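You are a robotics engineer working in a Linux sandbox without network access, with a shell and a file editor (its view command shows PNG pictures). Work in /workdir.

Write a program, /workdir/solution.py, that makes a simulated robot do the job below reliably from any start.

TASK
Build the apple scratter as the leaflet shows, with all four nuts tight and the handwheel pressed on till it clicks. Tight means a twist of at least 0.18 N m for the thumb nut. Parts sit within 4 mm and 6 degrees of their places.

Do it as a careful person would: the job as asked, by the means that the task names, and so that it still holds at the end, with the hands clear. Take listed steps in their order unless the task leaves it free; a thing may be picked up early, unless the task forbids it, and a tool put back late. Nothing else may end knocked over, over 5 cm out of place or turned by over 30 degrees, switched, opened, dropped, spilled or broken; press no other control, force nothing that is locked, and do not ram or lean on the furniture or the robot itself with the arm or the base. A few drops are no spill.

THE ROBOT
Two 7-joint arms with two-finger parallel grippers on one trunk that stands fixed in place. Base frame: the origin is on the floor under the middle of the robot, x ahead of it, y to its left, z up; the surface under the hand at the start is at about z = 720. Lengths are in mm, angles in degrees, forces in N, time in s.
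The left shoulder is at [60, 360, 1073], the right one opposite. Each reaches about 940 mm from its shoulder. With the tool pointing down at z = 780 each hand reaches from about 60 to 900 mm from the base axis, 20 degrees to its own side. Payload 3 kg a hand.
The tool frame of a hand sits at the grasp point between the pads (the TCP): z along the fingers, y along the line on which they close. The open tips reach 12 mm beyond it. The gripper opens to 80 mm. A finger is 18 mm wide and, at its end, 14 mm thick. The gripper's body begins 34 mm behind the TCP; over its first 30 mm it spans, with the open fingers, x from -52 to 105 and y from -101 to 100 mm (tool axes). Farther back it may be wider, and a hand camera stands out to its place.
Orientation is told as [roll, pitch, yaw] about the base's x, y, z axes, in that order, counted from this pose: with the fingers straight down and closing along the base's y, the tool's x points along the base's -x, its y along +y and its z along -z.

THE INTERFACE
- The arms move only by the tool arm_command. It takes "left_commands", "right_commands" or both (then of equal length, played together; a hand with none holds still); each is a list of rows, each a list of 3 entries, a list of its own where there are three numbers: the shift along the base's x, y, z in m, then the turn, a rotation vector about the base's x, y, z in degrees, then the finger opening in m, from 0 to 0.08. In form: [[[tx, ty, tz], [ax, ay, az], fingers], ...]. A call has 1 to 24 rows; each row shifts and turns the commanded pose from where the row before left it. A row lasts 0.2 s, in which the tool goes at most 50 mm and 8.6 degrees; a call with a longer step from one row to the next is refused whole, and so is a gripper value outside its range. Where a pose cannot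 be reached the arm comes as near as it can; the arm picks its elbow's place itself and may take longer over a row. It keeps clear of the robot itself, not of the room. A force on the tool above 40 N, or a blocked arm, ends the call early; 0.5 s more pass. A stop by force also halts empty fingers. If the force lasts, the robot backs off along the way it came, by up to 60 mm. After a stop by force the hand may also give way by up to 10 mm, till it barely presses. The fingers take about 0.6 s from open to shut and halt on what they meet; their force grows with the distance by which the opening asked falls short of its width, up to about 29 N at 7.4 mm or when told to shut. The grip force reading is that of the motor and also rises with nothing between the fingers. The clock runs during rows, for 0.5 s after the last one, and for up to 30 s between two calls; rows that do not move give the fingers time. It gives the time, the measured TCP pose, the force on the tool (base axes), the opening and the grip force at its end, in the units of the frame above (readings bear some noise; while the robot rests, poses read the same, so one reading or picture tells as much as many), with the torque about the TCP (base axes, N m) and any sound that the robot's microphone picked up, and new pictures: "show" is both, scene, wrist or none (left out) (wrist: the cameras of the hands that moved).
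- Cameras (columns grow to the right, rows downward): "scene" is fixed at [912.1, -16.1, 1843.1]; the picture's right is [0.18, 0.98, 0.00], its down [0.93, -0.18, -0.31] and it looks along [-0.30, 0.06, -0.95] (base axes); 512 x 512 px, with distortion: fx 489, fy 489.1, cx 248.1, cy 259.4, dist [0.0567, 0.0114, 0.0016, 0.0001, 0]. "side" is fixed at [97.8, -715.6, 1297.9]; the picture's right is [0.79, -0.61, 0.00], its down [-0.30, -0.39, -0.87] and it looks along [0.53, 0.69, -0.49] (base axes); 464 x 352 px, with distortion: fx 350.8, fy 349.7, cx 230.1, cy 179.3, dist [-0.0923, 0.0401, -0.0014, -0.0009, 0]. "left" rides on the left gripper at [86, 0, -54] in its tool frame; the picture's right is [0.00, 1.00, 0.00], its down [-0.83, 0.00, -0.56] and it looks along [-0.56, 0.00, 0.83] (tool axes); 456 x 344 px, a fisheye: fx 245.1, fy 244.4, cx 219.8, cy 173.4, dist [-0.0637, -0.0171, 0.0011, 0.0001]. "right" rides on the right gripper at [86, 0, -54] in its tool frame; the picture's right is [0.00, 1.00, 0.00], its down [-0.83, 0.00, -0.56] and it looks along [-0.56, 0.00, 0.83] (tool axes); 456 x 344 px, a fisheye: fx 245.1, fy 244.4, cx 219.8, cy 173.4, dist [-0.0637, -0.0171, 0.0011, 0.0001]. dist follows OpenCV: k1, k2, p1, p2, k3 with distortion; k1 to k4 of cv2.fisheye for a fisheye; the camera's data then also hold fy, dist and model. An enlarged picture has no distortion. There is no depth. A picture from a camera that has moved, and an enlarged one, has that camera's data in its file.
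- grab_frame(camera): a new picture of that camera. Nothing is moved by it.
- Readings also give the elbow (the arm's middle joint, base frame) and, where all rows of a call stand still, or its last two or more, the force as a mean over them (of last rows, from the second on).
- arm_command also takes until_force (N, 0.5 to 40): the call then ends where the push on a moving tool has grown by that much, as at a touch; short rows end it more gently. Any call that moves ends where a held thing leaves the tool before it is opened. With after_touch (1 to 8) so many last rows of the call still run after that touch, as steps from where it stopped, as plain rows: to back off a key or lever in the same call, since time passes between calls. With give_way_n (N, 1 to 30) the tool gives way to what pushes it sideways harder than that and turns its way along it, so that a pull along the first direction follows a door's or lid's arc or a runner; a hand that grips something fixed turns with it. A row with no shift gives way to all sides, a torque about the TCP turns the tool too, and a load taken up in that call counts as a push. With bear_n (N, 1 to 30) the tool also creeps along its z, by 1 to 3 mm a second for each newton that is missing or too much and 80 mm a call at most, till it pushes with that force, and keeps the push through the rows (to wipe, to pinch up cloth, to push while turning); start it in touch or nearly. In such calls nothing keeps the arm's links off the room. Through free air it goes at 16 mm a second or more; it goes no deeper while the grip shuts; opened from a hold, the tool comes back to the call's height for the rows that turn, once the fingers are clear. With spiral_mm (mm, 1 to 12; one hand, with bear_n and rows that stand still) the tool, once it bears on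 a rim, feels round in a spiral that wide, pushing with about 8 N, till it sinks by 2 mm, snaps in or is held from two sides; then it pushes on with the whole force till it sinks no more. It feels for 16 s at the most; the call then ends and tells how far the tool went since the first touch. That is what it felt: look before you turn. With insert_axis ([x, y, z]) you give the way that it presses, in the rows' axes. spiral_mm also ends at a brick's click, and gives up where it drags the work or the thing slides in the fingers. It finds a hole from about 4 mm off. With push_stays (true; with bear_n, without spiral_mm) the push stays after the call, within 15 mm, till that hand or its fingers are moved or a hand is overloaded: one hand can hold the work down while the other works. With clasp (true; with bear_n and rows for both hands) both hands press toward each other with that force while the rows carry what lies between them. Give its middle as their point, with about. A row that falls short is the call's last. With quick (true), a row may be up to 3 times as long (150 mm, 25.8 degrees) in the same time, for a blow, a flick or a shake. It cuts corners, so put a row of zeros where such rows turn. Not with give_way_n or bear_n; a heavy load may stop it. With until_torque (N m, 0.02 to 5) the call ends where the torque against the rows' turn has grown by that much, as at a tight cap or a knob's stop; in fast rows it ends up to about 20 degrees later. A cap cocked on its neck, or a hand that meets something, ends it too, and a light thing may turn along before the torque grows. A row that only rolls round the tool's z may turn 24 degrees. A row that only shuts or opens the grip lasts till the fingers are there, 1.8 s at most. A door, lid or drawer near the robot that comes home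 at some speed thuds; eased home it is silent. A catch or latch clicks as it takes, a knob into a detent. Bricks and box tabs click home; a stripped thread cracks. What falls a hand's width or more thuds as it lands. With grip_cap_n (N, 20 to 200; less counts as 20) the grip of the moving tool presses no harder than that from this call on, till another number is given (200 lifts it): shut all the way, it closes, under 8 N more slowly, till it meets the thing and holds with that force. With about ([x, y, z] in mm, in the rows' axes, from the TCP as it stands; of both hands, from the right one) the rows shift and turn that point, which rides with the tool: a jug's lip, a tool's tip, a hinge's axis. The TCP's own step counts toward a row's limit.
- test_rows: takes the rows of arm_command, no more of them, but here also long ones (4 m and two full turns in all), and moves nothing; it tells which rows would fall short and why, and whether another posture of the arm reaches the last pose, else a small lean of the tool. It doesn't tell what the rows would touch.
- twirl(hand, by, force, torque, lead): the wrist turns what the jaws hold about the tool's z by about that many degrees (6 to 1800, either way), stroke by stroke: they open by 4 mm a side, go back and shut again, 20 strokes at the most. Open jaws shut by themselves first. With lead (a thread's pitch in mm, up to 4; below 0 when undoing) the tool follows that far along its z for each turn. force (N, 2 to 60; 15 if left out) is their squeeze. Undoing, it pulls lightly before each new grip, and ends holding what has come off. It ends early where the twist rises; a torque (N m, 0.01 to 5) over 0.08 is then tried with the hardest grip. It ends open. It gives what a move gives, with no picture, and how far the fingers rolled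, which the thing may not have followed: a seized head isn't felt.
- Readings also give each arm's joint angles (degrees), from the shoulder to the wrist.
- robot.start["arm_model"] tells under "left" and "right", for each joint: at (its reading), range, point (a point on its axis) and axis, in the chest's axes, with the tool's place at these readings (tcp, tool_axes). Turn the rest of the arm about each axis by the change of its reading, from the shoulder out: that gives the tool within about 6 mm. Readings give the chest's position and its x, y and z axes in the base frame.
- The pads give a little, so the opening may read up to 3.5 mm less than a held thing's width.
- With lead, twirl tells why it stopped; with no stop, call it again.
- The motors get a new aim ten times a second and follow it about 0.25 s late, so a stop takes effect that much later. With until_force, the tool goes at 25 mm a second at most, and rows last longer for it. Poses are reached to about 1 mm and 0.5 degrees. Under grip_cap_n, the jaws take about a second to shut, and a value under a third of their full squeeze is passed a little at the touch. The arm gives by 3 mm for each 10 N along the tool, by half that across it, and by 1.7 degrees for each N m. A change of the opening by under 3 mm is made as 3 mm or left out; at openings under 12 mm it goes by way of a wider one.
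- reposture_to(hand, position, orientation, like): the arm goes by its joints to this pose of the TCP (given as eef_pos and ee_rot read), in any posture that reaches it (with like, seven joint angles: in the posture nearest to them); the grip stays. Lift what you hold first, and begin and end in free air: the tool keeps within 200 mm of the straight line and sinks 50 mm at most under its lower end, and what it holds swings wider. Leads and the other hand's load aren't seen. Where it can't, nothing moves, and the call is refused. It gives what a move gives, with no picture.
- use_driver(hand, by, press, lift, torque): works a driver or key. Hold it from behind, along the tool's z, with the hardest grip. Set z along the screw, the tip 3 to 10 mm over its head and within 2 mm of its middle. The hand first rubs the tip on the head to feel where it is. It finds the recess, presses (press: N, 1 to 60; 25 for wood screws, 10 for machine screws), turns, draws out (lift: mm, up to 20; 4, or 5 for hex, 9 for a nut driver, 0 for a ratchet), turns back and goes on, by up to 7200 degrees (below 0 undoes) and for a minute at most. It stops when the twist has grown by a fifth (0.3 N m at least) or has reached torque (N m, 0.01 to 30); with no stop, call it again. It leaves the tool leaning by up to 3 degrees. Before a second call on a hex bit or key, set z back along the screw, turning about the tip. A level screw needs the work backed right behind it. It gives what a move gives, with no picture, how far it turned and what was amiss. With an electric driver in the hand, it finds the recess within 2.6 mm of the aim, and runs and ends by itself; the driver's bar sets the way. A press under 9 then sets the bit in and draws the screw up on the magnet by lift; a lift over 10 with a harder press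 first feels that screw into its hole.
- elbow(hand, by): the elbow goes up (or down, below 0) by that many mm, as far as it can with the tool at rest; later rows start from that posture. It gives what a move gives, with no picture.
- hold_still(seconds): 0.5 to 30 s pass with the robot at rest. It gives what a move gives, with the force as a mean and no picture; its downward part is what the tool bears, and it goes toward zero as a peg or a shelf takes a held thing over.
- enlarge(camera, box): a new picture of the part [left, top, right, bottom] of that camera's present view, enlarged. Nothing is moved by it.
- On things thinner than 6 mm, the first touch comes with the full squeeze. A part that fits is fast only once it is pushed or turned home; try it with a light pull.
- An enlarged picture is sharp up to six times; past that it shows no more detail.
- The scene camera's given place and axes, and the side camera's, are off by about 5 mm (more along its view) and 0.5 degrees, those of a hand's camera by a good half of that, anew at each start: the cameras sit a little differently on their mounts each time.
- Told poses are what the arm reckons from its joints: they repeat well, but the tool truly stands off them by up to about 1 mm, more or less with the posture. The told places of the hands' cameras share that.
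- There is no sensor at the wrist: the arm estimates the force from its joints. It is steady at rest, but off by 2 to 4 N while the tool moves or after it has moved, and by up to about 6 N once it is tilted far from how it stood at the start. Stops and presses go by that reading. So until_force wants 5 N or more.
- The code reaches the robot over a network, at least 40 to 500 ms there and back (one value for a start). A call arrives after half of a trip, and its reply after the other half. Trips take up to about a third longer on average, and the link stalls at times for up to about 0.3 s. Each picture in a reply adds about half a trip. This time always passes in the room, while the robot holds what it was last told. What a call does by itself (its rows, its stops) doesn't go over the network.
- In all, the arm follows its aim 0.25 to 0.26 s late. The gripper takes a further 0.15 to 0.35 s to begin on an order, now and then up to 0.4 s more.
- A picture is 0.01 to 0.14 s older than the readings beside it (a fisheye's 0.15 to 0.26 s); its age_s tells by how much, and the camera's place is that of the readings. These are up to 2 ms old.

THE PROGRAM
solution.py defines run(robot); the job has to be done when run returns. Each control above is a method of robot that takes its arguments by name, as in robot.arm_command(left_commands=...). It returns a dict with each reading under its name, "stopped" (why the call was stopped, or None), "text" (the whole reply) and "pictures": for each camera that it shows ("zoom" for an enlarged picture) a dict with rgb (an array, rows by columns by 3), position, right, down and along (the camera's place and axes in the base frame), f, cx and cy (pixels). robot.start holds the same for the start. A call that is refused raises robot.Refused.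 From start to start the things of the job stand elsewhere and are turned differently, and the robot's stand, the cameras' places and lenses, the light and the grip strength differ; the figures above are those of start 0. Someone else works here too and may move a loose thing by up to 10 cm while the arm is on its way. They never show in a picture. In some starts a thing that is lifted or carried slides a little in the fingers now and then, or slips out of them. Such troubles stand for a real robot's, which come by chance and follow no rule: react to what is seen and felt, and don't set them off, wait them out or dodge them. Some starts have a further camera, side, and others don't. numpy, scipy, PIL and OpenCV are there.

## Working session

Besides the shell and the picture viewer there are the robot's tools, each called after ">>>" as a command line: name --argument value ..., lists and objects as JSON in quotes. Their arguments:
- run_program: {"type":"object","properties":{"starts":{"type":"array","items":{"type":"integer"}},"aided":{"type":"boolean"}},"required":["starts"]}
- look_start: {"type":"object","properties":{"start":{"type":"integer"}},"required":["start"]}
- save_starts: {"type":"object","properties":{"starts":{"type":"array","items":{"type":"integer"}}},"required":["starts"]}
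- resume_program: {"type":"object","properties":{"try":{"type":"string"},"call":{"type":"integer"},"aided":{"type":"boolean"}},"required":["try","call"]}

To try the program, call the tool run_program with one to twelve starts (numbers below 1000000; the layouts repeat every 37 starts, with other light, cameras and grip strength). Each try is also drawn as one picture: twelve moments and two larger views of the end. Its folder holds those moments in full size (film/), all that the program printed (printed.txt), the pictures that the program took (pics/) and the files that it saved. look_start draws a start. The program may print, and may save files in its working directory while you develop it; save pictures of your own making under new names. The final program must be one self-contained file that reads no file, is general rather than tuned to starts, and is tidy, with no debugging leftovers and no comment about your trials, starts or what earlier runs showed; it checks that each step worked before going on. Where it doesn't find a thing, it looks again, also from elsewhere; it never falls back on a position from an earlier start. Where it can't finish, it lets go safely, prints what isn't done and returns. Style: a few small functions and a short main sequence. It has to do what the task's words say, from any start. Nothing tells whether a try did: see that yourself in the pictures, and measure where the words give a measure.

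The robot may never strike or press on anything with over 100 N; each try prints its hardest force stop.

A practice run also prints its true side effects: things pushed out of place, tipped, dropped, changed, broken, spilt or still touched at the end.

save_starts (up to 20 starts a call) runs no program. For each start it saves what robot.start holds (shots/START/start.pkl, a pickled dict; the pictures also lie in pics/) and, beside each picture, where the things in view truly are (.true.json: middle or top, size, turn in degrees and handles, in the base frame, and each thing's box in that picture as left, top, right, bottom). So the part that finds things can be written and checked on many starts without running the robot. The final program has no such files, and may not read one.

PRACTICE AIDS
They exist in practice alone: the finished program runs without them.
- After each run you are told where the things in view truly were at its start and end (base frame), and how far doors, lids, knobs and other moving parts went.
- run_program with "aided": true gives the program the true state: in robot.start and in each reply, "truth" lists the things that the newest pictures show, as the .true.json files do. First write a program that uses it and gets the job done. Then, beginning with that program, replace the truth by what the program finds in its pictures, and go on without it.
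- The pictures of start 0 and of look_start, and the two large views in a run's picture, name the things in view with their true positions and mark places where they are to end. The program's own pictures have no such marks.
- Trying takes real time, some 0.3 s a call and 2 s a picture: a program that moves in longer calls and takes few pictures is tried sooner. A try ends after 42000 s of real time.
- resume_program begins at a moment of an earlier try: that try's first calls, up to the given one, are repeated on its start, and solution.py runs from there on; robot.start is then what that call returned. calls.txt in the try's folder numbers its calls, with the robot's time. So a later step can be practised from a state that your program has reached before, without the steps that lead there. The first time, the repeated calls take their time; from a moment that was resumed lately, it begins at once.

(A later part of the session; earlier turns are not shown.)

```bash
cd /workdir && cat dev/i_act.py dev/j_main.py
```

```text
# ---------------------------------------------------------------- taking and placing parts

# How far from its seat a part first meets the scratter.
ENTRY = dict(dish=5, cheek=141, bush=26, board=60, drum=36, rail=41, hopper=19, nut=11, wheel=20.5)
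THREAD_TOP, PITCH = 7.3, 1.25


class Load:
    """A part in the fingers: its pose in the tool's frame, the gap that it leaves, and where it came from."""

    def __init__(self, kind, grip, gap, home):
        self.kind, self.shape, self.grip, self.gap, self.home = kind, SHAPES[kind], grip, gap, home


def sight(arm, part, others):
    """Measures from close by where the part lies. Small parts look much alike in all rests, so they must match well."""
    view, size = arm.look(carry(part.pose, part.shape.corners)), part.shape.size
    turns = part.kind != 'nut' or abs(part.pose[2, 2]) < 0.9
    item = single(part.kind, part.pose, (3, 3, 0.3, 0, 0, 3 * turns))
    search([view], item, others, np.array([6, 6, 0, 0, 0, min(12, 300 / size) * turns]))
    item.guess = item.pose
    refine([view], [item], others)
    if item.match < (0.65 if size < 30 and tilt(part.pose) < 1 else SURE):
        raise Trouble(f'the {part.kind} is not where it was')
    part.pose = item.where


def check_grip(arm):
    if arm.opening or abs(arm.read('finger_gap') - arm.load.gap) > min(3.5, arm.load.gap / 2):
        kind, arm.load = arm.load.kind, None
        raise Trouble(f'the {kind} is not in the fingers')


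def feel(arm, others):
    """Measures how the load lies in the fingers; tells by how much it has slid."""
    check_grip(arm)
    load, tool = arm.load, arm.tool
    view = arm.look(carry(tool @ load.grip, load.shape.corners))
    best = None
    for ranges, grain in (((0, 0, 0, 0, 0, 0), 1), ((7, 0, 5, 0, 9, 0), 1), ((14, 0, 12, 0, 24, 0), 2)):
        item = Item([(load.shape, load.grip)], tool, (2, 1, 2, 0.5, 3, 0.7))
        search([view], item, others, np.array(ranges), grain)
        item.guess = item.pose
        refine([view], [item], others, rounds=(2, 1, 0.5))
        if best is None or item.match > best.match + 0.02 * grain ** 2:
            best = item
    if best.match < SURE:
        raise Trouble(f'the {load.kind} has turned in the fingers')
    load.grip = inv(tool) @ best.pose @ load.grip
    return np.abs(as_step(inv(tool) @ best.pose)).max()


def back_off(arm, distance, **options):
    arm.must_go(pose(*distance * arm.way) @ arm.tool, **options)


def descend(arm, tool):
    """Comes to the pose, feeling for anything in the way; tells whether it got there."""
    before = pose(*22 * arm.way) @ tool
    for _ in range(2):
        if not arm.go(before, until_force=8):
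            arm.settle(before, 0.5)
            if not arm.go(tool, pace=4, rest=2, until_force=7) or arm.off(tool) < 2.5:
                return True
        back_off(arm, 8)
    return False


def reach_for(bench, move, opening):
    """Brings the hand before the part and looks at it; tells the tool's pose at the part as it lies now."""
    arm, part = move.arm, move.part
    grasp, arm.opening = inv(part.pose) @ move.tool, opening
    arm.failed.append(move.tool)
    travel(arm, bench, pose(*70 * approach(move.tool)) @ move.tool)
    arm.way = approach(move.tool)
    bench.loose.remove(part)
    sight(arm, part, bench.bodies())
    return part.pose @ grasp


def step_back(arm, bench, kind, where):
    """Draws back from a part that was left there, and looks how it lies."""
    arm.way, part = approach(arm.tool), Part(kind, settled(SHAPES[kind], where))
    back_off(arm, 70, pace=20, rest=3)
    arm.way = EZ
    sight(arm, part, bench.bodies())
    bench.loose.append(part)


def drag(bench, move):
    arm, part = move.arm, move.part
    shift = move.goal @ inv(part.pose)
    tool = reach_for(bench, move, 0)
    arm.go(raised(tool, 14), until_force=8)
    if not arm.go(raised(tool, -7), pace=2, until_force=5) or arm.off(tool) > 8:
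        raise Trouble(f'the fingertips do not get at the {part.kind}')
    arm.go(shift @ arm.tool, pace=6, bear_n=7)
    where = shift @ part.pose
    step_back(arm, bench, part.kind, raised(where, TABLE - carry(where, part.shape.corners)[:, 2].min()))
    arm.failed.pop()


def pick(bench, move):
    arm, part, hold = move.arm, move.part, move.hold
    tool = reach_for(bench, move, hold.opening)
    if not (arm.reaches(tool) and descend(arm, tool)):
        raise Trouble(f'the hand does not get at the {part.kind}')
    if hold.creep:
        arm.fingers(hold.width + 4.2)
        arm.go(tool @ pose(x=hold.creep), pace=2, rest=2)
    gap = arm.fingers(0)
    if not hold.width - min(9, 0.7 * hold.width) < gap < hold.width + 3:
        arm.fingers(hold.opening)
        raise Trouble(f'the fingers missed the {part.kind}')
    arm.failed.pop()
    arm.load, arm.way = Load(part.kind, inv(arm.tool) @ tool @ inv(hold.pose), gap, tool @ inv(hold.pose)), EZ
    back_off(arm, 25, pace=8, rest=3)
    feel(arm, bench.bodies())


def release(arm):
    arm.fingers(min(80, arm.load.gap + 13))
    arm.load = None


def lay_down(arm, bench, where):
    """Puts the load on the table, or back into its stand."""
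    load = arm.load
    travel(arm, bench, raised(where, 32) @ inv(load.grip))
    feel(arm, bench.bodies())
    arm.settle(raised(where, 22) @ inv(load.grip), 0.6)
    if not arm.go(raised(where, 4) @ inv(load.grip), pace=4, rest=0, until_force=6):
        arm.go(raised(where, -2) @ inv(load.grip), pace=1, until_force=6)
    release(arm)
    step_back(arm, bench, load.kind, where)


def over_seat(arm, bench, seat, height):
    """The tool's pose that holds the load so far out of its seat."""
    return pose(*height * bench.way(arm.load.kind)) @ bench.base @ seat @ inv(arm.load.grip)


def off_seat(arm, bench, seat):
    return (arm.tool @ arm.load.grip - bench.base @ seat)[:3, 3] @ bench.way(arm.load.kind)


def size_up(arm, bench, held=(), widely=True):
    """Measures where the scratter stands, in one picture with what the hand holds."""
    view, scratter = arm.look(), bench.scratter()
    if widely:
        search([view], scratter, bench.around() + [item.bodies[0] for item in held], np.array([6, 6, 0, 0, 0, 2]), 1.0)
        scratter.guess = scratter.pose
    refine([view], [scratter, *held], bench.around(), rounds=(2, 1, 0.6))
    if scratter.match < SURE:
        raise Trouble('the scratter is not where it was')
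    bench.stand(scratter.pose)


def aim(arm, bench, seat, height, widely=False):
    """Holds the load before its seat and measures both."""
    arm.settle(over_seat(arm, bench, seat, height))
    held = Item([(arm.load.shape, arm.load.grip)], arm.tool, (0.7, 0.3, 0.7, 0.1, 1, 0.3))
    size_up(arm, bench, [held], widely)
    arm.load.grip = inv(arm.tool) @ held.pose @ arm.load.grip


def feel_for_rod(arm, bench, seat):
    """Feels round till the nut sinks onto its rod. The scratter may be drawn along, so it is measured anew."""
    arm.send([arm.tool] * 4, bear_n=8, spiral_mm=3)
    drawn = (arm.tool @ arm.load.grip - bench.base @ seat)[:2, 3]
    if np.linalg.norm(drawn) > 1.5 and off_seat(arm, bench, seat) < THREAD_TOP + 2:
        bench.stand(pose(*drawn) @ bench.base)
        size_up(arm, bench, [Item([(arm.load.shape, arm.load.grip)], arm.tool, np.zeros(6))])


def insert(arm, bench, seat):
    """Takes the load into its seat; where it lands on a rim, tries again a little aside or feels for the hole."""
    kind, others = arm.load.kind, bench.bodies()
    entry, end = ENTRY[kind], dict(nut=THREAD_TOP, wheel=4, drum=1.2).get(kind, 0)
    travel(arm, bench, over_seat(arm, bench, seat, entry + (55 if kind == 'wheel' else 20)))
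    arm.way = bench.way(kind)
    feel(arm, others)
    aim(arm, bench, seat, entry + 15, kind != 'hopper')
    for aside in ((0, 0), (0, 0), (0.6, 0), (-0.6, 0), (0, 0.6), (0, -0.6)):
        aim(arm, bench, seat, entry + 5)
        aim(arm, bench, seat, entry + 5)
        target = seat @ pose(*aside)
        arm.settle(over_seat(arm, bench, target, entry + 3))
        stopped = arm.go(over_seat(arm, bench, target, entry - 4), pace=2, rest=2, until_force=6)
        if kind == 'nut' and off_seat(arm, bench, seat) > end + 2:
            feel_for_rod(arm, bench, seat)
        elif not stopped and feel(arm, others) < 2:
            arm.go(pose(*(end - 3 - off_seat(arm, bench, seat)) * arm.way) @ arm.tool, pace=5, until_force=8)
        feel(arm, others)
        if off_seat(arm, bench, seat) < end + 2:
            return
        back_off(arm, entry + 5 - off_seat(arm, bench, seat), until_force=15)
        feel(arm, others)
    raise Trouble(f'the {kind} does not go in')


def leave(arm):
    """Lets go of the fitted part and draws back."""
    release(arm)
    back_off(arm, 70, pace=15, rest=3)
    arm.way = EZ


def confirm(arm, bench, kind, seat):
    """Looks whether the part sits in its place."""
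    scratter, item = bench.scratter(), single(kind, bench.base @ seat, (2, 2, 2, 1, 1, 1))
    refine([arm.look()], [scratter, item], bench.around(), rounds=(2, 1, 0.6))
    step = as_step(inv(scratter.pose @ seat) @ item.where)
    if item.match < 0.7 * SURE or np.linalg.norm(step[:3]) > 3.8 or np.linalg.norm(step[3:]) > 5:
        raise Trouble(f'the {kind} does not sit in its place')


# ---------------------------------------------------------------- nuts and handwheel

def on_nut(bench, seat, height, yaw):
    """The tool's pose on a nut that is so high above its seat; at yaw 0 the camera is on the outer side."""
    return bench.base @ pose(*seat[:2, 3], seat[2, 3] + height + 23, yaw=yaw - 90 * np.sign(seat[1, 3])) @ DOWN


def window(arm, bench, seat):
    """The yaws from which and to which the hand can turn the nut, clear of the funnel."""
    yaws = [yaw for yaw in range(45, -46, -5) if freedom(arm, on_nut(bench, seat, 0, yaw)) > 1.5]
    return (yaws[0], yaws[-1]) if yaws else (0, 0)


def start_nut(arm, bench, seat):
    """Turns the held nut onto the first thread and lets go of it."""
    now = as_step(inv(on_nut(bench, seat, 0, 0)) @ arm.tool)[5]
    turn = max(0, -window(arm, bench, seat)[1] - now)
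    arm.go(arm.tool @ pose(yaw=turn))
    release(arm)
    bench.thread = THREAD_TOP - PITCH * turn / 360


def nut_height(arm, bench, seat, expected):
    """Measures where the scratter stands, and how high the nut stands above its seat."""
    view = arm.look(carry(bench.base @ seat, list(itertools.product((-26, 26), (-26, 26), (-16, 32)))))
    rest = Bench(bench.base, bench.built[:-1]).scratter((1.5, 1.5, 0.5, 0.05, 0.05, 0.3))
    refine([view], [rest], [(SHAPES['nut'], bench.base @ raised(seat, expected))], rounds=(2, 1, 0.5))
    nut = single('nut', rest.pose @ raised(seat, expected), (0.4, 0.4, 2, 0, 0, 0))
    search([view], nut, rest.bodies, np.array([0.5, 0.5, 4, 0, 0, 0]), 0.5)
    nut.guess = nut.pose
    refine([view], [nut], rest.bodies)
    if nut.match < SURE:
        raise Trouble('the nut is not on its rod')
    bench.stand(rest.pose)
    return (nut.where - rest.pose @ seat)[2, 3]


def strokes(sweep):
    """Rows that grip the nut, turn it, let go, turn back and follow it down."""
    zero, turns = [0, 0, 0], [[0, 0, sweep / 4]] * 4
    return ([[zero, zero, 0]] + [[zero, np.negative(turn).tolist(), 0] for turn in turns] + [[zero, zero, 0.034]]
            + [[zero, turn, 0.034] for turn in turns] + [[[0, 0, -PITCH * sweep / 360e3], zero, 0.034]])


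def run_down(arm, bench, seat, first, last):
    """Turns the nut down by quick strokes till it is nearly home."""
    for turn in itertools.count():
        arm.settle(on_nut(bench, seat, bench.thread, first), 1.0)
        if turn % 4 == 0:
            nut_height(arm, bench, seat, bench.thread)
        count = min(2, int((bench.thread - 0.4) / (PITCH * (first - last) / 360)))
        if count < 1:
            return
        arm.link.call('arm_command', **{arm.name + '_commands': strokes(first - last) * count})
        bench.thread -= count * PITCH * (first - last) / 360


def tighten(arms, bench):
    """Runs the last nut down, twists it tight and looks whether it is home."""
    seat = bench.built[-1][1]
    arm = alone(arms, max(arms, key=lambda arm: np.subtract(*window(arm, bench, seat)) + 35 * (arm.tool[2, 3] < 950)))
    first, last = window(arm, bench, seat)
    arm.opening = 34
    if np.linalg.norm((arm.tool - on_nut(bench, seat, bench.thread, 0))[:3, 3]) > 10:
        travel(arm, bench, on_nut(bench, seat, 40, first))
        arm.must_go(on_nut(bench, seat, bench.thread, first), until_force=8)
    run_down(arm, bench, seat, first, last)
    for _ in range(40):
        reply = arm.link.call('twirl', hand=arm.name, by=min(60, first - last), lead=PITCH, torque=0.3)
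        arm.settle(on_nut(bench, seat, 0, first), 1.0)
        if 'torque asked for' in str(reply['stopped']) and nut_height(arm, bench, seat, 0) < 2:
            arm.must_go(raised(arm.tool, 40), pace=15)
            bench.thread = None
            return
    raise Trouble('the nut does not get tight')


def back_up(arm, bench):
    """Sets the open fingertips against the cheek opposite the handwheel."""
    points, way = cloud(bench.things()), -bench.base[:3, 0]
    tools = [bench.base @ pose(-70, 0, 110, pitch=-lean) @ pose(z=12, yaw=yaw) @ DOWN
             for lean in (60, 50, 70, 40) for yaw in (0, 180)]
    tool = max(tools, key=lambda tool: room(arm, pose(*20 * way) @ tool, 40, points))
    arm.opening = 40
    travel(arm, bench, pose(*50 * way) @ tool)
    arm.way = way
    arm.must_go(pose(*16 * way) @ tool, pace=10, rest=2)
    arm.go(pose(*2 * way) @ tool, pace=2, until_force=5)


def close_in(arms, distance):
    """Moves both hands toward what lies between them; the one that only backs it goes less far."""
    rows = {arm.name + '_commands': arm.rows([pose(*-distance * (1 if arm.load else 0.65) * arm.way) @ arm.tool] * 4)
            for arm in arms}
    return arms[0].link.call('arm_command', **rows)['stopped']


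def press_wheel(arms, arm, bench):
    """Presses the wheel on against the other hand, a little harder each time, till it clicks."""
    other, link, depth = arms[arms[0] is arm], arm.link, 0
    link.sounds = ''
    back_up(other, bench)
    while 'snap' not in link.sounds and depth < 40 and abs(np.dot(arm.read('force'), arm.way)) < 36:
        depth += 1.5
        if close_in(arms, 1.5):
            depth = 0
            break
    close_in(arms, -depth - 2)
    withdraw(other)
    if 'snap' not in link.sounds:
        raise Trouble('the handwheel did not click')


# ---------------------------------------------------------------- the job

def carry_out(arms, bench, move):
    arm, kind = alone(arms, move.arm), move.part.kind
    if move.hold is None:
        return drag(bench, move)
    if kind == 'hopper' and move.seat is not None:  # once in the hand it will hide the scratter
        travel(arm, bench, raised(move.goal, 60) @ move.hold.pose)
        size_up(arm, bench)
    pick(bench, move)
    if move.seat is None:
        return lay_down(arm, bench, move.goal)
    insert(arm, bench, move.seat)
    if kind == 'nut':
        start_nut(arm, bench, move.seat)
    elif kind == 'wheel':
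        press_wheel(arms, arm, bench)
        leave(arm)
    else:
        leave(arm)
        confirm(arm, bench, kind, move.seat)
    bench.built.append((kind, move.seat))


def build(arms, bench):
    for _ in range(3 * len(STEPS)):
        if bench.thread is not None:
            tighten(arms, bench)
        elif len(bench.built) < len(STEPS):
            carry_out(arms, bench, next_move(arms, bench))


def put_back(arm, bench):
    """Puts what the hand still holds back where it came from, or else down where it is."""
    try:
        check_grip(arm)
        withdraw(arm, 0)
        lay_down(arm, bench, arm.load.home)
    finally:
        if arm.load:
            arm.go(raised(arm.tool, TABLE - arm.tool[2, 3]), pace=5, until_force=8)
            release(arm)


def clear_hands(arms, bench):
    for arm in sorted(arms, key=lambda arm: arm.load is not None):
        with contextlib.suppress(Trouble, arm.link.robot.Refused):
            if arm.load:
                put_back(arm, bench)
        with contextlib.suppress(Trouble, arm.link.robot.Refused):
            park(arm)


def run(robot):
    link, bench = Link(robot), None
    arms, done, stalls = [Arm(link, name) for name in HANDS], 0, 0
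    while done < len(STEPS) and stalls < 10:
        try:
            if bench:
                survey(arms, bench, stalls)
            bench = bench or first_survey(arms)
            build(arms, bench)
        except (Trouble, robot.Refused) as trouble:
            print('Trouble:', trouble)
            if bench:
                bench.mishap = max(arms, key=lambda arm: arm.off(arm.parking)).tool[:2, 3]
        clear_hands(arms, bench)
        stalls += 1
        if bench and bench.thread is not None:
            bench.built.pop()
            bench.thread = None
        if bench and len(bench.built) > done:
            done, stalls = len(bench.built), 0
    print('Not done: ' + ', '.join(STEPS[done:]) if STEPS[done:] else 'The scratter is built.')
```

```bash
cd /workdir && cat /tmp/ed.py /tmp/g1.py /tmp/f1.py /tmp/d8.py /tmp/d5.py /tmp/p6.py dev/xlog.py; ls runs | tail -30
```

```text
def sub(f,a,b,n=1):
    f='/workdir/dev/'+f; s=open(f).read(); assert s.count(a)>=1,(f,a); open(f,'w').write(s.replace(a,b,n))
exec(open('/workdir/dev/dv.py').read()); exec(open('/workdir/dev/xtruth.py').read())
def views_of(f):
    out=[]
    for v in pickle.load(open(f,'rb')):
        m=Item([],v['mount'],np.zeros(6)); w=View(v['picture'],m,80); w.rgb=np.float32(v['picture']['rgb']); w.shares={k:np.float32(s)/255 for k,s in v['shares'].items()} if v.get('shares') else None; out.append(w)
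    return out
def state(f):
    st=pickle.load(open(f,'rb')); b=Bench(st['base'],st['built'],[Part(*p) for p in st['loose']],[Part(*p) for p in st['fixed']]); return b
def last(run,what,n=10**9):
    return max((f for f in glob.glob(f'/workdir/runs/{run}/{what}_*.pkl') if int(f[:-4].split('_')[-1])<=n),key=lambda f:int(f[:-4].split('_')[-1]))
if sys.argv[0].endswith('g1.py'):
  for run,kind in (('022_start57','dish'),('022_start37','wheel'),('022_start40','nut')):
    b=state(last(run,'state')); v=views_of(last(run,'views'))
    if kind=='nut': print([p.pose[:2,3].round() for p in b.loose if p.kind=='nut']); b.loose=[p for p in b.loose if p.kind!='nut' or p.pose[0,3]<750]
    else: b.loose=[p for p in b.loose if p.kind!=kind]
    t=time.time(); G=guesses(b,kind,v); print(run,kind,len(v),f'{time.time()-t:.0f}s',' '.join(f'{g.score:.2f}({g.place[0,3]:.0f},{g.place[1,3]:.0f},{g.place[2,3]-TABLE:.0f},{tilt(g.look.rest):.0f})' for g in G[:8]))
    if G:
        near=[g for g in G if np.linalg.norm(g.place[:2,3]-G[0].place[:2,3])<15+.6*SHAPES[kind].size]; t=time.time()
        vv=sorted(v,key=lambda w:-trust(w,G[0].place[None,:3,3])[0])[:4]
        r=best_fit(b,kind,near,vv); print('   ',show(r.where),show(inv(b.base)@r.where),'%.2f/%.2f'%(r.match,r.seen),f'{time.time()-t:.0f}s')
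def pics_of(run):
    calls=[int(l.split()[0]) for l in open(f'/workdir/runs/{run}/calls.txt') if 'grab_frame' in l or 'enlarge' in l]
    files=sorted((f for f in glob.glob(f'/workdir/runs/{run}/pics/*.png') if not f.split('/')[-1].startswith('000_')),key=lambda f:int(f.split('/')[-1].split('_')[0]))
    assert len(calls)==len(files),(len(calls),len(files))
    return dict(zip(calls,files))
def view_at(f,mount,shift,gap):
    p=load(f); p['position']=p['position']-shift; return View(p,mount,gap)
exec(open('/workdir/dev/dv.py').read()); exec(open('/tmp/g1.py').read())
import re,warnings; warnings.simplefilter('ignore')
def case(run,call,nth):
    st=pickle.load(open(last(run,'state',call),'rb')); b=state(last(run,'state',call))
    L=open(f'/workdir/runs/{run}/log.txt').read().split('\n')
    i=[k for k,l in enumerate(L) if l.startswith(f'[{call} ') and ('STAGE' in l or 'FIT' in l)][0]
    w=L[i].split(); kind,h=w[3],HANDS.index(w[4])
    part=pose(*[float(x) for x in re.search(r'from \((.*?)\)',L[i])[1].replace('|','').split()]); tool=pose(*[float(x) for x in re.search(r'tool \((.*?)\)',L[i])[1].replace('|','').split()])@DOWN
    l=[l for l in L[i:i+60] if ' feel ' in l][nth]; c=int(l[1:].split()[0]); gap=float(re.search(r'gap (\S+)',l)[1])
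    m=Item([],np.eye(4),np.zeros(6)); m.pose=st['mounts'][h]
    v=view_at(pics_of(run)[c],m,np.median(st['shifts'][h],0),gap)
    b.loose=[p for p in b.loose if np.abs(p.pose-part)[:3,3].max()>3]
    grips=[inv(hd.pose) for hd in FITTING[kind]+FETCHING[kind]]; grip=min((inv(tool)@part@s for s in SYMMETRIES[kind]),key=lambda g:min(np.abs(g-x).max() for x in grips))
    return v,kind,grip,b.bodies()
CASES=[('028_start0',409,0),('028_start6',363,0),('028_start18',1524,0),('028_start18',1524,1),('028_start5',1271,0),('028_start11',483,0)]
if sys.argv[0].endswith('f1.py'):
  ims=[]
  for c in CASES:
    v,kind,grip,others=case(*c); res=[]; t=time.time()
    for pitch,z in itertools.product(range(-45,46,9),(0,8)):
        it=Item([(SHAPES[kind],grip)],v.tool@pose(z=z,pitch=pitch),(2,1,2,.5,3,.7))
        search([v],it,others,np.array((9,0,6,0,6,0)),1.5); it.guess=it.pose
        refine([v],[it],others,rounds=(2,1,.5)); res.append(it)
    res.sort(key=lambda i:-i.match)
    print(c,'%.1fs'%(time.time()-t)); [print('    ',as_step(inv(v.tool)@i.pose),'%.2f/%.2f'%(i.match,i.seen)) for i in res[:4]]
    ims.append(cv2.resize(draw(v,res[:1],others),(456,344)))
  tile(ims,3)
exec(open('/tmp/p6.py').read()); exec(open('/tmp/g1.py').read())
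import warnings; warnings.simplefilter('ignore')
CASES=(('028_start0','bush',9999),('028_start3','cheek',9999),('028_start6','cheek',9999),('028_start20','nut',161),('028_start20','nut',9999),('028_start13','nut',228),('028_start11','wheel',1490),('028_start11','wheel',9999),('028_start18','board',9999),('028_start4','cheek',502),('028_start8','board',687),('028_start18','cheek',1242))
def odd(b,kind): return max((p for p in b.loose if p.kind==kind),key=lambda p:tilt(p.pose))
if sys.argv[0].endswith('d8.py'):
  for run,kind,n in CASES:
    b=state(last(run,'state',n)); p=odd(b,kind); t=time.time()
    print(run,len(b.built),kind,show(p.pose),'fit %.1f'%best_fitting(arms,b,[p]).score,'fetch %.1f'%best_fetching(arms,b,p).score,'drag %.1f'%best_drag(arms,b,p).score,'shifts',len(clear_shifts(arms,b,p)),'touches',len(touches(p)),[(q.kind,*map(int,q.pose[:2,3])) for q in b.things(p) if np.linalg.norm((q.pose-p.pose)[:2,3])<170][:7],'%.0fs'%(time.time()-t))
exec(open('/tmp/p6.py').read()); exec(open('/tmp/g1.py').read())
import warnings; warnings.simplefilter('ignore')
for run,kind,n in ((17,'cheek',9999),):
    b=state(last(f'027_start{run}','state',n))
    for p in b.loose: p.pose=nearest_rest(p.kind,p.pose)
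    print(run,[show(p.pose) for p in b.loose if p.kind==kind][-1]); t=time.time()
    while STEPS[len(b.built)]!=kind:
        k=STEPS[len(b.built)]; b.loose.remove([p for p in b.loose if p.kind==k][0]); b.built.append((k,b.free_seats(k)[0]))
    for k in range(4):
        try: m=next_move(arms,b)
        except Trouble as e: print('    ',e); break
        print('    ','FIT' if m.seat is not None else '',desc(m),'->',show(m.goal),'%.0fs'%(time.time()-t)); b.loose.remove(m.part)
        if m.seat is not None:
            b.built.append((m.part.kind,m.seat))
            if not any(p.kind==kind for p in b.loose): break
        else: b.loose.append(Part(m.part.kind,nearest_rest(m.part.kind,settled(m.part.shape,m.goal))))
exec(open('/workdir/dev/dv.py').read()); exec(open('/workdir/dev/xtruth.py').read())
arms=fake_arms()
def desc(m):
    h=m.hold
    if h is None: return f'DRAG {m.part.kind}({m.part.pose[0,3]:.0f},{m.part.pose[1,3]:.0f}){m.arm.name[0]} {m.score:.1f} by {(m.goal-m.part.pose)[:2,3].round()} tool {show(m.tool@DOWN)}'
    return f'{m.part.kind}({m.part.pose[0,3]:.0f},{m.part.pose[1,3]:.0f}){m.arm.name[0]} {m.score:.1f}'+''.join(f' {k}{v:.0f}' for k,v in (('l',h.lean),('o',h.aside),('c',h.cant),('t',h.turn)) if v)+(' spoke' if h.width==7.4 else '')
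def plan(b,moves=None):
    t=time.time(); line=''; n=0; worst=0
    try:
      while len(b.built)<16 and n<30:
        t1=time.time(); m=next_move(arms,b); n+=1; worst=max(worst,time.time()-t1)
        b.loose.remove(m.part)
        if moves is not None: moves.append((m._replace(arm=m.arm.name),b.copy()))
        if m.seat is None:
            b.loose.append(Part(m.part.kind,settled(m.part.shape,m.goal))); line+=f' @{len(b.built)}[{desc(m)}]' if m.score<5 or len(b.built) or m.hold is None else f' {m.part.kind[0]}'
        else:
            b.built.append((m.part.kind,m.seat))
            if m.score<2: line+=f' FIT[{desc(m)}]'
    except Trouble as e: line+=f' TROUBLE {e}'
    return line+f' {time.time()-t:.0f}s/{worst:.0f}'
if __name__=='__main__' and sys.argv[0].endswith('p6.py'):
  for i in map(int,sys.argv[1:]):
    moves=[]; print(i,plan(bench_of(i),moves),flush=True)
    pickle.dump([(m.arm,m.part.kind,m.part.pose,m.hold and tuple(m.hold),m.tool,m.goal,m.seat,b.base,b.built,[(p.kind,p.pose) for p in b.loose],[(p.kind,p.pose) for p in b.fixed]) for m,b in moves],open(f'/tmp/moves{i}.pkl','wb'))


import pickle, time, sys, traceback
import warnings; warnings.simplefilter('ignore')
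np.set_printoptions(suppress=True,precision=2,linewidth=220)
_log=open('log.txt','w',buffering=1); _S=dict(n=0,calls=0,t=0,link=None,arms=None,bench=None)
def log(*a): print(f'[{_S["calls"]} {_S["t"]:.0f}s]',*a,file=_log)
def show(m): return '(%.1f %.1f %.1f | %.1f %.1f %.1f)'%(*m[:3,3],*Rotation.from_matrix(m[:3,:3]).as_euler('xyz',degrees=True))
def draw(view,items,others=(),label=''):
    im=(255*(view.rgb[:,:,::-1]/255)**.75).astype(np.uint8).copy()
    for e in gather([view],items,others,2):
        w=e.nearest(np.zeros(e.count),max(0.4,e.pixel))[1]
        for q,k in zip(view.project(e.points),w):
            cv2.circle(im,(int(q[0]*16),int(q[1]*16)),12,(255,255,0) if k>.4 else (255,0,255),-1,cv2.LINE_AA,4)
    cv2.putText(im,label,(3,14),0,.45,(0,255,255))
    return im
_call=Link.call
def _logged(self,name,**a):
    try: r=_call(self,name,**a)
    except self.robot.Refused as e: log('REFUSED',name,str(e)[:200]); raise
    _S['calls']+=1; _S['t']=r.get('time_s',_S['t'])
    if 'bear_n' in a: h='left' if 'left_commands' in a else 'right'; log('      BEAR',r.get(h+'_eef_pos'),r.get(h+'_force'))
    if name not in('enlarge','test_rows') and (r.get('stopped') or r.get('heard')):
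        h='left' if 'left_commands' in a or a.get('hand')=='left' else 'right'
        log('     ',name,'in',[f.name for f in traceback.extract_stack()[-5:-1] if f.name not in('send','go','w')][-2:],'STOP',str(r.get('stopped'))[:160],'heard',r.get('heard'),'F',r.get(h+'_force'),'T',r.get(h+'_ft_torque'),'at',r.get(h+'_eef_pos'))
    if name=='test_rows' and 'every row' not in r['text']: log('      test_rows',r['text'][:200])
    return r
Link.call=_logged
_refine=refine
def refine(views,items,others=(),mounts=(),rounds=(1.0,0.5)):
    before=[i.pose.copy() for i in items]
    _refine(views,items,others,mounts,rounds)
    f=sys._getframe(1); who=f.f_code.co_name
    if who in('fit_turned','best_fit','judged','fit_tumbled'): return
    if who=='feel':
        L=f.f_locals
        if L['grain']<2: return
        items=[L['best'],L['item']]; before=[L['tool']]*2; who+=' gap %.1f'%L['arm'].read('finger_gap')
        if items[1].match<items[0].match+.08: items=items[::-1]
    if who=='sight': before=[single(f.f_locals['part'].kind,f.f_locals['part'].pose,FLAT).pose]
    if who=='size_up': who='aim'; before=[f.f_locals['bench'].base,before[-1]]
    _S['n']+=1
    log(f'   #{_S["n"]} {who}',*[f'{as_step(inv(b)@i.pose)} m={i.match:.2f}/{i.seen:.2f}' for b,i in zip(before,items)],*[as_step(m.pose) for m in mounts])
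    if len(views)==1: cv2.imwrite(f'd{_S["n"]:03d}.jpg',draw(views[0],items[-1:] if who.startswith('feel') else items,others,f'{_S["n"]} {who}'),[1,88])
def _wrap(name,before=None,after=None):
    real=globals()[name]
    def w(*a,**k):
        if before: before(*a,**k)
        try: r=real(*a,**k)
        except Trouble as e:
            if not getattr(e,'seen',0): e.seen=1; log('TROUBLE in',name,e); _state()
            raise
        if after: after(r,*a,**k)
        return r
    globals()[name]=w
def _state():
    b,arms=_S['bench'],_S['arms']
    if b: pickle.dump(dict(base=b.base,built=b.built,thread=b.thread,loose=[(p.kind,p.pose) for p in b.loose],fixed=[(p.kind,p.pose) for p in b.fixed],mounts=[a.mount_error.pose for a in arms],shifts=[a.shifts for a in arms],openings=[a.opening for a in arms]),open(f'state_{_S["calls"]}.pkl','wb'))
def _co(arms,bench,m):
    _S.update(arms=arms,bench=bench); _state()
    if m.hold is None: return log(f'DRAG {m.part.kind} {m.arm.name} score {m.score:.1f} from {show(m.part.pose)} tool {show(m.tool@DOWN)} to {show(m.goal)}')
    log(f'{"FIT" if m.seat is not None else "STAGE"} {m.part.kind} {m.arm.name} score {m.score:.1f} from {show(m.part.pose)} tool {show(m.tool@DOWN)} open {m.hold.opening:.0f} l{m.hold.lean:.0f} o{m.hold.aside:.0f} c{m.hold.cant:.0f} t{m.hold.turn} to {show(m.goal)}')
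_wrap('carry_out',_co)
_wrap('tighten',lambda arms,b:(_state(),log('TIGHTEN',b.built[-1][1][:2,3],[window(a,b,b.built[-1][1]) for a in arms])))
_wrap('nut_height',after=lambda r,*a:log('      height %.2f'%r))
_wrap('off_seat',after=lambda r,arm,b,seat:log('      off seat',as_step(inv(b.base@seat)@arm.tool@arm.load.grip),'F',arm.read('force')))
_wrap('close_in',after=lambda r,arms,d:log('      close_in',d,[round(float(np.dot(a.read('force'),a.way)),1) for a in arms]))
def _fl(b):
    _S['bench']=b; log('FOUND',b.missing(),'built',len(b.built),'base',show(b.base),' '.join(f'{p.kind}({p.pose[0,3]:.0f},{p.pose[1,3]:.0f},{heading(p.pose):.0f})' for p in b.loose+b.fixed))
def _keep(views): return [dict(picture={**v.lens,'rgb':np.uint8(v.rgb)},mount=v.mount_error.pose,own=[w for _,w in v.own],shares=v.shares and len(views)<4 and {k:np.uint8(255*s) for k,s in v.shares.items()}) for v in views]
_wrap('first_survey',lambda arms:_S.update(arms=arms),after=lambda r,arms:_fl(r))
_wrap('survey',after=lambda r,arms,b,k:_fl(b))
def _gs(r,b,kind,views):
    _S['bench']=b; _state(); log('GUESSES',kind,' '.join(f'{g.score:.2f}({g.place[0,3]:.0f},{g.place[1,3]:.0f},{g.place[2,3]-TABLE:.0f},{tilt(g.look.rest):.0f})' for g in r[:7]))
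    pickle.dump(_keep(views),open(f'views_{_S["calls"]}.pkl','wb'))
_wrap('guesses',after=_gs)
def _bf(r,b,kind,gs,views):
    log('BEST',kind,show(r.where),'m=%.2f/%.2f'%(r.match,r.seen)); pickle.dump(_keep(views),open(f'close_{_S["calls"]}.pkl','wb'))
    ims=[cv2.resize(draw(v,[r],b.bodies(),kind),(340,340)) for v in views]; cv2.imwrite(f'best_{_S["calls"]}.jpg',np.hstack(ims))
_wrap('best_fit',after=_bf)
_st=Arm.straighten
def _st2(self):
    j=self.read('joint angles')[2]; t=self.tool; _st(self)
    if abs(j)>25 and t[2,3]<1000 or abs(self.read('joint angles')[2])>10 or self.off(t)>5: log('      drift %.0f -> %.0f'%(j,self.read('joint angles')[2]),'z %.0f'%t[2,3],np.round(self.read('joint angles')),self.posture(t).joints.round())
Arm.straighten=_st2
for _n in ('next_move','lay_down','park','travel','pick','drag'): _wrap(_n)
_run=run
def run(robot):
    t=time.process_time()
    try: _run(robot)
    except Exception as e: log('CRASH',traceback.format_exc()); print('CRASH',repr(e)[:100])
    log('END cpu %.0f'%(time.process_time()-t))
026_start81
026_start82
026_start83
026_start84
026_start85
026_start88
027_start1
027_start10
027_start12
027_start14
027_start15
027_start17
027_start19
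027_start2
027_start21
027_start22
027_start26
027_start9
028_start0
028_start11
028_start13
028_start18
028_start20
028_start26
028_start3
028_start4
028_start5
028_start6
028_start7
028_start8
```

```bash
cd /workdir && grep -n "FIT hopper" runs/028_start26/log.txt | head; awk '/FIT rail/{c++} c==2' runs/028_start26/log.txt | cut -c1-210 | head -120
```

```text
267:[1080 2506s] FIT hopper right score 7.5 from (692.6 -376.2 719.4 | -0.0 -0.0 13.8) tool (692.6 -376.2 769.4 | -0.0 -0.0 13.8) open 80 l0 o0 c0 t0 to (684.8 -38.2 860.5 | 0.0 0.0 88.6)
321:[1220 2769s] FIT hopper right score 7.5 from (693.0 -375.8 718.5 | -0.0 -0.0 13.8) tool (693.0 -375.8 768.5 | -0.0 -0.0 13.8) open 80 l0 o0 c0 t0 to (685.2 -38.9 861.0 | 0.0 0.0 88.9)
342:[1325 3019s] FIT hopper right score 10.2 from (771.2 -271.7 734.6 | 1.6 10.2 38.4) tool (779.0 -267.3 783.8 | 1.6 10.2 38.4) open 80 l0 o0 c0 t0 to (685.2 -38.6 861.0 | 0.0 0.0 88.9)
350:[1376 3122s] FIT hopper right score 7.4 from (769.6 -268.9 734.0 | 1.5 10.3 37.7) tool (777.4 -264.5 783.1 | 1.5 10.3 37.7) open 80 l0 o0 c0 t0 to (685.1 -38.6 860.5 | 0.0 0.0 88.9)
358:[1427 3221s] FIT hopper right score 8.9 from (767.3 -261.7 720.2 | 0.0 0.0 35.2) tool (767.3 -261.7 770.2 | 0.0 0.0 35.2) open 80 l0 o0 c0 t0 to (685.0 -38.9 861.0 | 0.0 0.0 88.9)
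366:[1475 3324s] FIT hopper right score 3.4 from (766.7 -265.5 733.8 | 1.2 10.5 37.1) tool (774.6 -260.9 783.0 | 1.2 10.5 37.1) open 80 l0 o0 c0 t0 to (685.6 -38.3 860.8 | 0.0 0.0 88.9)
422:[1618 3591s] FIT hopper right score 3.3 from (767.0 -265.4 733.8 | -1.1 -10.4 -143.0) tool (774.8 -260.7 782.9 | 1.1 10.4 37.0) open 80 l0 o0 c0 t0 to (685.3 -38.6 860.8 | 0.0 0.0 88.9)
483:[1842 4028s] FIT hopper right score 7.6 from (767.7 -265.2 733.3 | -0.3 12.0 36.6) tool (775.9 -258.8 782.2 | -0.3 12.0 36.6) open 80 l0 o0 c0 t0 to (685.0 -38.8 860.8 | 0.0 0.0 88.9)
544:[2039 4412s] FIT hopper right score 7.5 from (768.7 -264.5 733.2 | 0.3 -11.7 -143.6) tool (776.7 -258.3 782.2 | -0.3 11.7 36.4) open 80 l0 o0 c0 t0 to (685.4 -38.7 860.7 | 0.0 0.0 88.9)
602:[2204 4740s] FIT hopper right score 7.6 from (768.9 -264.5 733.1 | 0.2 -11.7 -143.6) tool (777.0 -258.3 782.0 | -0.2 11.7 36.4) open 80 l0 o0 c0 t0 to (685.7 -38.3 860.8 | 0.0 0.0 88.9)
[923 2180s] FIT rail right score 4.9 from (481.5 -269.0 814.9 | 90.0 -0.0 -1.0) tool (481.2 -284.0 870.9 | 4.2 90.0 -86.8) open 32 l0 o0 c0 t0 to (683.7 -99.1 838.7 | 0.0 0.0 -91.2)
[929 2202s]    #118 sight [ 1.48  0.78  0.08 -0.    0.    1.34] m=0.90/0.54
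[937 2218s]    #119 feel gap 20.0 [ 0.   -0.03  0.79 -0.01 -0.55 -0.03] m=0.94/0.23 [ 0.04 -0.03  0.83 -0.01 -0.4  -0.03] m=0.94/0.24
[943 2235s]    #120 feel gap 20.0 [-0.47 -0.18 -0.85 -0.02  0.25  0.12] m=0.91/0.24 [-0.54 -0.19 -0.69 -0.02  0.48  0.14] m=0.91/0.24
[948 2246s]    #121 aim [-1.41  0.23 -0.57  0.02 -0.01  0.1 ] m=0.73/0.19 [ 0.23 -0.09  0.14  0.   -0.    0.06] m=0.87/0.24
[951 2251s]    #122 aim [ 0.17  0.06 -0.35  0.01 -0.01 -0.02] m=0.73/0.17 [-0.11 -0.18  0.03 -0.    0.09  0.04] m=0.86/0.24
[952 2251s]    #123 aim [-0.03  0.08 -0.4   0.01 -0.01  0.05] m=0.72/0.17 [-0.05 -0.04  0.06  0.    0.04  0.02] m=0.87/0.24
[957 2265s]       arm_command in ['carry_out', 'insert'] STOP stopped in row 7 (right hand): the force on the tool changed by as much as was asked; the commanded pose now lies on the row's line, as far along as
[958 2265s]    #124 feel gap 20.0 [-0.05  0.01  0.02 -0.01  0.13  0.02] m=0.92/0.24 [-0.05  0.01  0.02 -0.01  0.13  0.02] m=0.92/0.24
[958 2265s]       off seat [-0.15 -0.31 38.66 -0.24 -0.09 -0.01] F [0.9, 1.4, -1.6]
[958 2265s]       off seat [-0.15 -0.31 38.66 -0.24 -0.09 -0.01] F [0.9, 1.4, -1.6]
[960 2267s]    #125 feel gap 20.0 [ 0.22  0.05  0.09 -0.01 -0.21 -0.01] m=0.93/0.24 [ 0.24  0.06  0.09 -0.01 -0.17 -0.02] m=0.93/0.24
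[965 2277s]    #126 aim [ 0.1   0.06 -0.4   0.01 -0.02  0.05] m=0.73/0.17 [-0.01 -0.17 -0.05 -0.    0.17  0.02] m=0.88/0.24
[970 2288s]    #127 aim [-0.25 -0.36 -0.44  0.01 -0.01 -0.11] m=0.71/0.17 [ 0.09  0.3   0.12  0.    0.05 -0.01] m=0.85/0.24
[973 2295s]       arm_command in ['carry_out', 'insert'] STOP stopped in row 6 (right hand): the force on the tool changed by as much as was asked; the commanded pose now lies on the row's line, as far along as
[974 2295s]    #128 feel gap 20.0 [-0.23 -0.09 -0.09 -0.02  0.03  0.05] m=0.92/0.24 [-0.23 -0.09 -0.09 -0.02  0.03  0.05] m=0.92/0.24
[974 2295s]       off seat [-0.48  0.46 39.51 -0.23 -0.06  0.22] F [-1.1, 0.8, -1.2]
[974 2295s]       off seat [-0.48  0.46 39.51 -0.23 -0.06  0.22] F [-1.1, 0.8, -1.2]
[976 2297s]    #129 feel gap 20.0 [ 0.01  0.12 -0.21 -0.01 -0.08 -0.03] m=0.92/0.24 [ 0.01  0.12 -0.21 -0.01 -0.08 -0.03] m=0.92/0.24
[979 2303s]    #130 aim [ 0.01  0.41 -0.26  0.02 -0.01  0.13] m=0.72/0.17 [ 0.08 -0.17 -0.04  0.    0.02 -0.01] m=0.86/0.24
[984 2313s]    #131 aim [ 0.17 -0.38 -0.37  0.01 -0.02 -0.14] m=0.71/0.17 [-0.13  0.24  0.07  0.    0.13  0.02] m=0.85/0.24
[989 2325s]       arm_command in ['carry_out', 'insert'] STOP stopped in row 5 (right hand): the force on the tool changed by as much as was asked; the commanded pose now lies on the row's line, as far along as
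[990 2325s]    #132 feel gap 20.0 [ 0.15  0.07  0.12 -0.    0.07 -0.06] m=0.92/0.24 [ 0.15  0.07  0.12 -0.    0.07 -0.06] m=0.92/0.24
[990 2325s]       off seat [ 0.37 -0.2  38.91 -0.08  0.05  0.1 ] F [-0.2, 1.1, -1.0]
[990 2325s]       off seat [ 0.37 -0.2  38.91 -0.08  0.05  0.1 ] F [-0.2, 1.1, -1.0]
[992 2327s]    #133 feel gap 20.0 [-0.07 -0.15  0.08  0.   -0.11  0.02] m=0.91/0.24 [-0.07 -0.15  0.08  0.   -0.11  0.02] m=0.91/0.24
[997 2338s]    #134 aim [ 0.09  0.12 -0.35  0.01 -0.02 -0.  ] m=0.73/0.17 [ 0.07 -0.05 -0.02  0.    0.11 -0.01] m=0.86/0.24
[1002 2348s]    #135 aim [-0.02 -0.15 -0.44  0.01 -0.02 -0.  ] m=0.73/0.17 [ 0.14 -0.23  0.02 -0.   -0.03 -0.03] m=0.84/0.24
[1007 2361s]       arm_command in ['carry_out', 'insert'] STOP stopped in row 7 (right hand): the force on the tool changed by as much as was asked; the commanded pose now lies on the row's line, as far along a
[1008 2361s]    #136 feel gap 20.0 [-0.19 -0.01 -0.55 -0.01  0.26  0.05] m=0.91/0.24 [-0.24 -0.01 -0.57 -0.    0.15  0.04] m=0.91/0.24
[1008 2361s]       off seat [-0.62 -0.1  38.96 -0.1   0.25  0.1 ] F [0.2, 1.7, -1.3]
[1008 2361s]       off seat [-0.62 -0.1  38.96 -0.1   0.25  0.1 ] F [0.2, 1.7, -1.3]
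[1010 2363s]    #137 feel gap 20.0 [ 0.01  0.32  0.27 -0.01 -0.19 -0.04] m=0.92/0.24 [ 0.01  0.32  0.27 -0.01 -0.19 -0.04] m=0.92/0.24
[1012 2366s]    #138 aim [-0.3   0.37 -0.49  0.01 -0.01  0.06] m=0.73/0.17 [ 0.   -0.05  0.12  0.    0.11  0.05] m=0.87/0.24
[1016 2374s]    #139 aim [ 0.16 -0.03 -0.38  0.01 -0.02  0.02] m=0.72/0.17 [-0.05  0.05 -0.01  0.    0.1  -0.01] m=0.87/0.24
[1018 2379s]       arm_command in ['carry_out', 'insert'] STOP stopped in row 6 (right hand): the force on the tool changed by as much as was asked; the commanded pose now lies on the row's line, as far along a
[1019 2379s]    #140 feel gap 20.0 [ 0.06  0.14  0.41 -0.01 -0.06 -0.06] m=0.92/0.24 [ 0.07  0.14  0.43 -0.01  0.02 -0.05] m=0.92/0.24
[1019 2379s]       off seat [ 0.52 -0.55 38.82 -0.15 -0.13 -0.04] F [0.0, 0.7, -1.0]
[1019 2379s]       off seat [ 0.52 -0.55 38.82 -0.15 -0.13 -0.04] F [0.0, 0.7, -1.0]
[1021 2381s]    #141 feel gap 20.0 [ 0.15 -0.03 -0.51 -0.   -0.03  0.  ] m=0.92/0.24 [ 0.13 -0.03 -0.53 -0.   -0.1  -0.01] m=0.92/0.24
[1025 2389s]    #142 aim [ 0.24 -0.26 -0.41  0.01 -0.01 -0.08] m=0.72/0.17 [ 0.02 -0.26  0.08 -0.    0.02 -0.01] m=0.86/0.24
[1026 2389s]    #143 aim [ 0.   -0.02 -0.46  0.02 -0.01  0.01] m=0.72/0.17 [-0.03 -0.06  0.06  0.    0.05  0.01] m=0.88/0.24
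[1029 2395s]    #144 feel gap 20.0 [-0.07  0.29 -0.23 -0.    0.07  0.06] m=0.92/0.24 [-0.07  0.29 -0.23 -0.    0.07  0.06] m=0.92/0.24
[1029 2395s]       off seat [ 0.14 -0.44 36.98 -0.08  0.07 -0.02] F [-0.4, 2.0, -0.2]
[1031 2398s]    #145 feel gap 20.0 [-0.04  0.09 -0.44 -0.01 -0.19 -0.15] m=0.89/0.21 [-0.04  0.09 -0.44 -0.01 -0.19 -0.15] m=0.89/0.21
[1031 2398s]       off seat [-0.3  -0.46  0.21  0.1   0.08  0.13] F [-1.6, 1.5, 3.9]
[1034 2404s]    #146 confirm [ 0.01  0.33 -0.59  0.03 -0.01 -0.03] m=0.70/0.21 [-0.15 -0.08 -0.08  0.04  0.16  0.02] m=0.85/0.48
```

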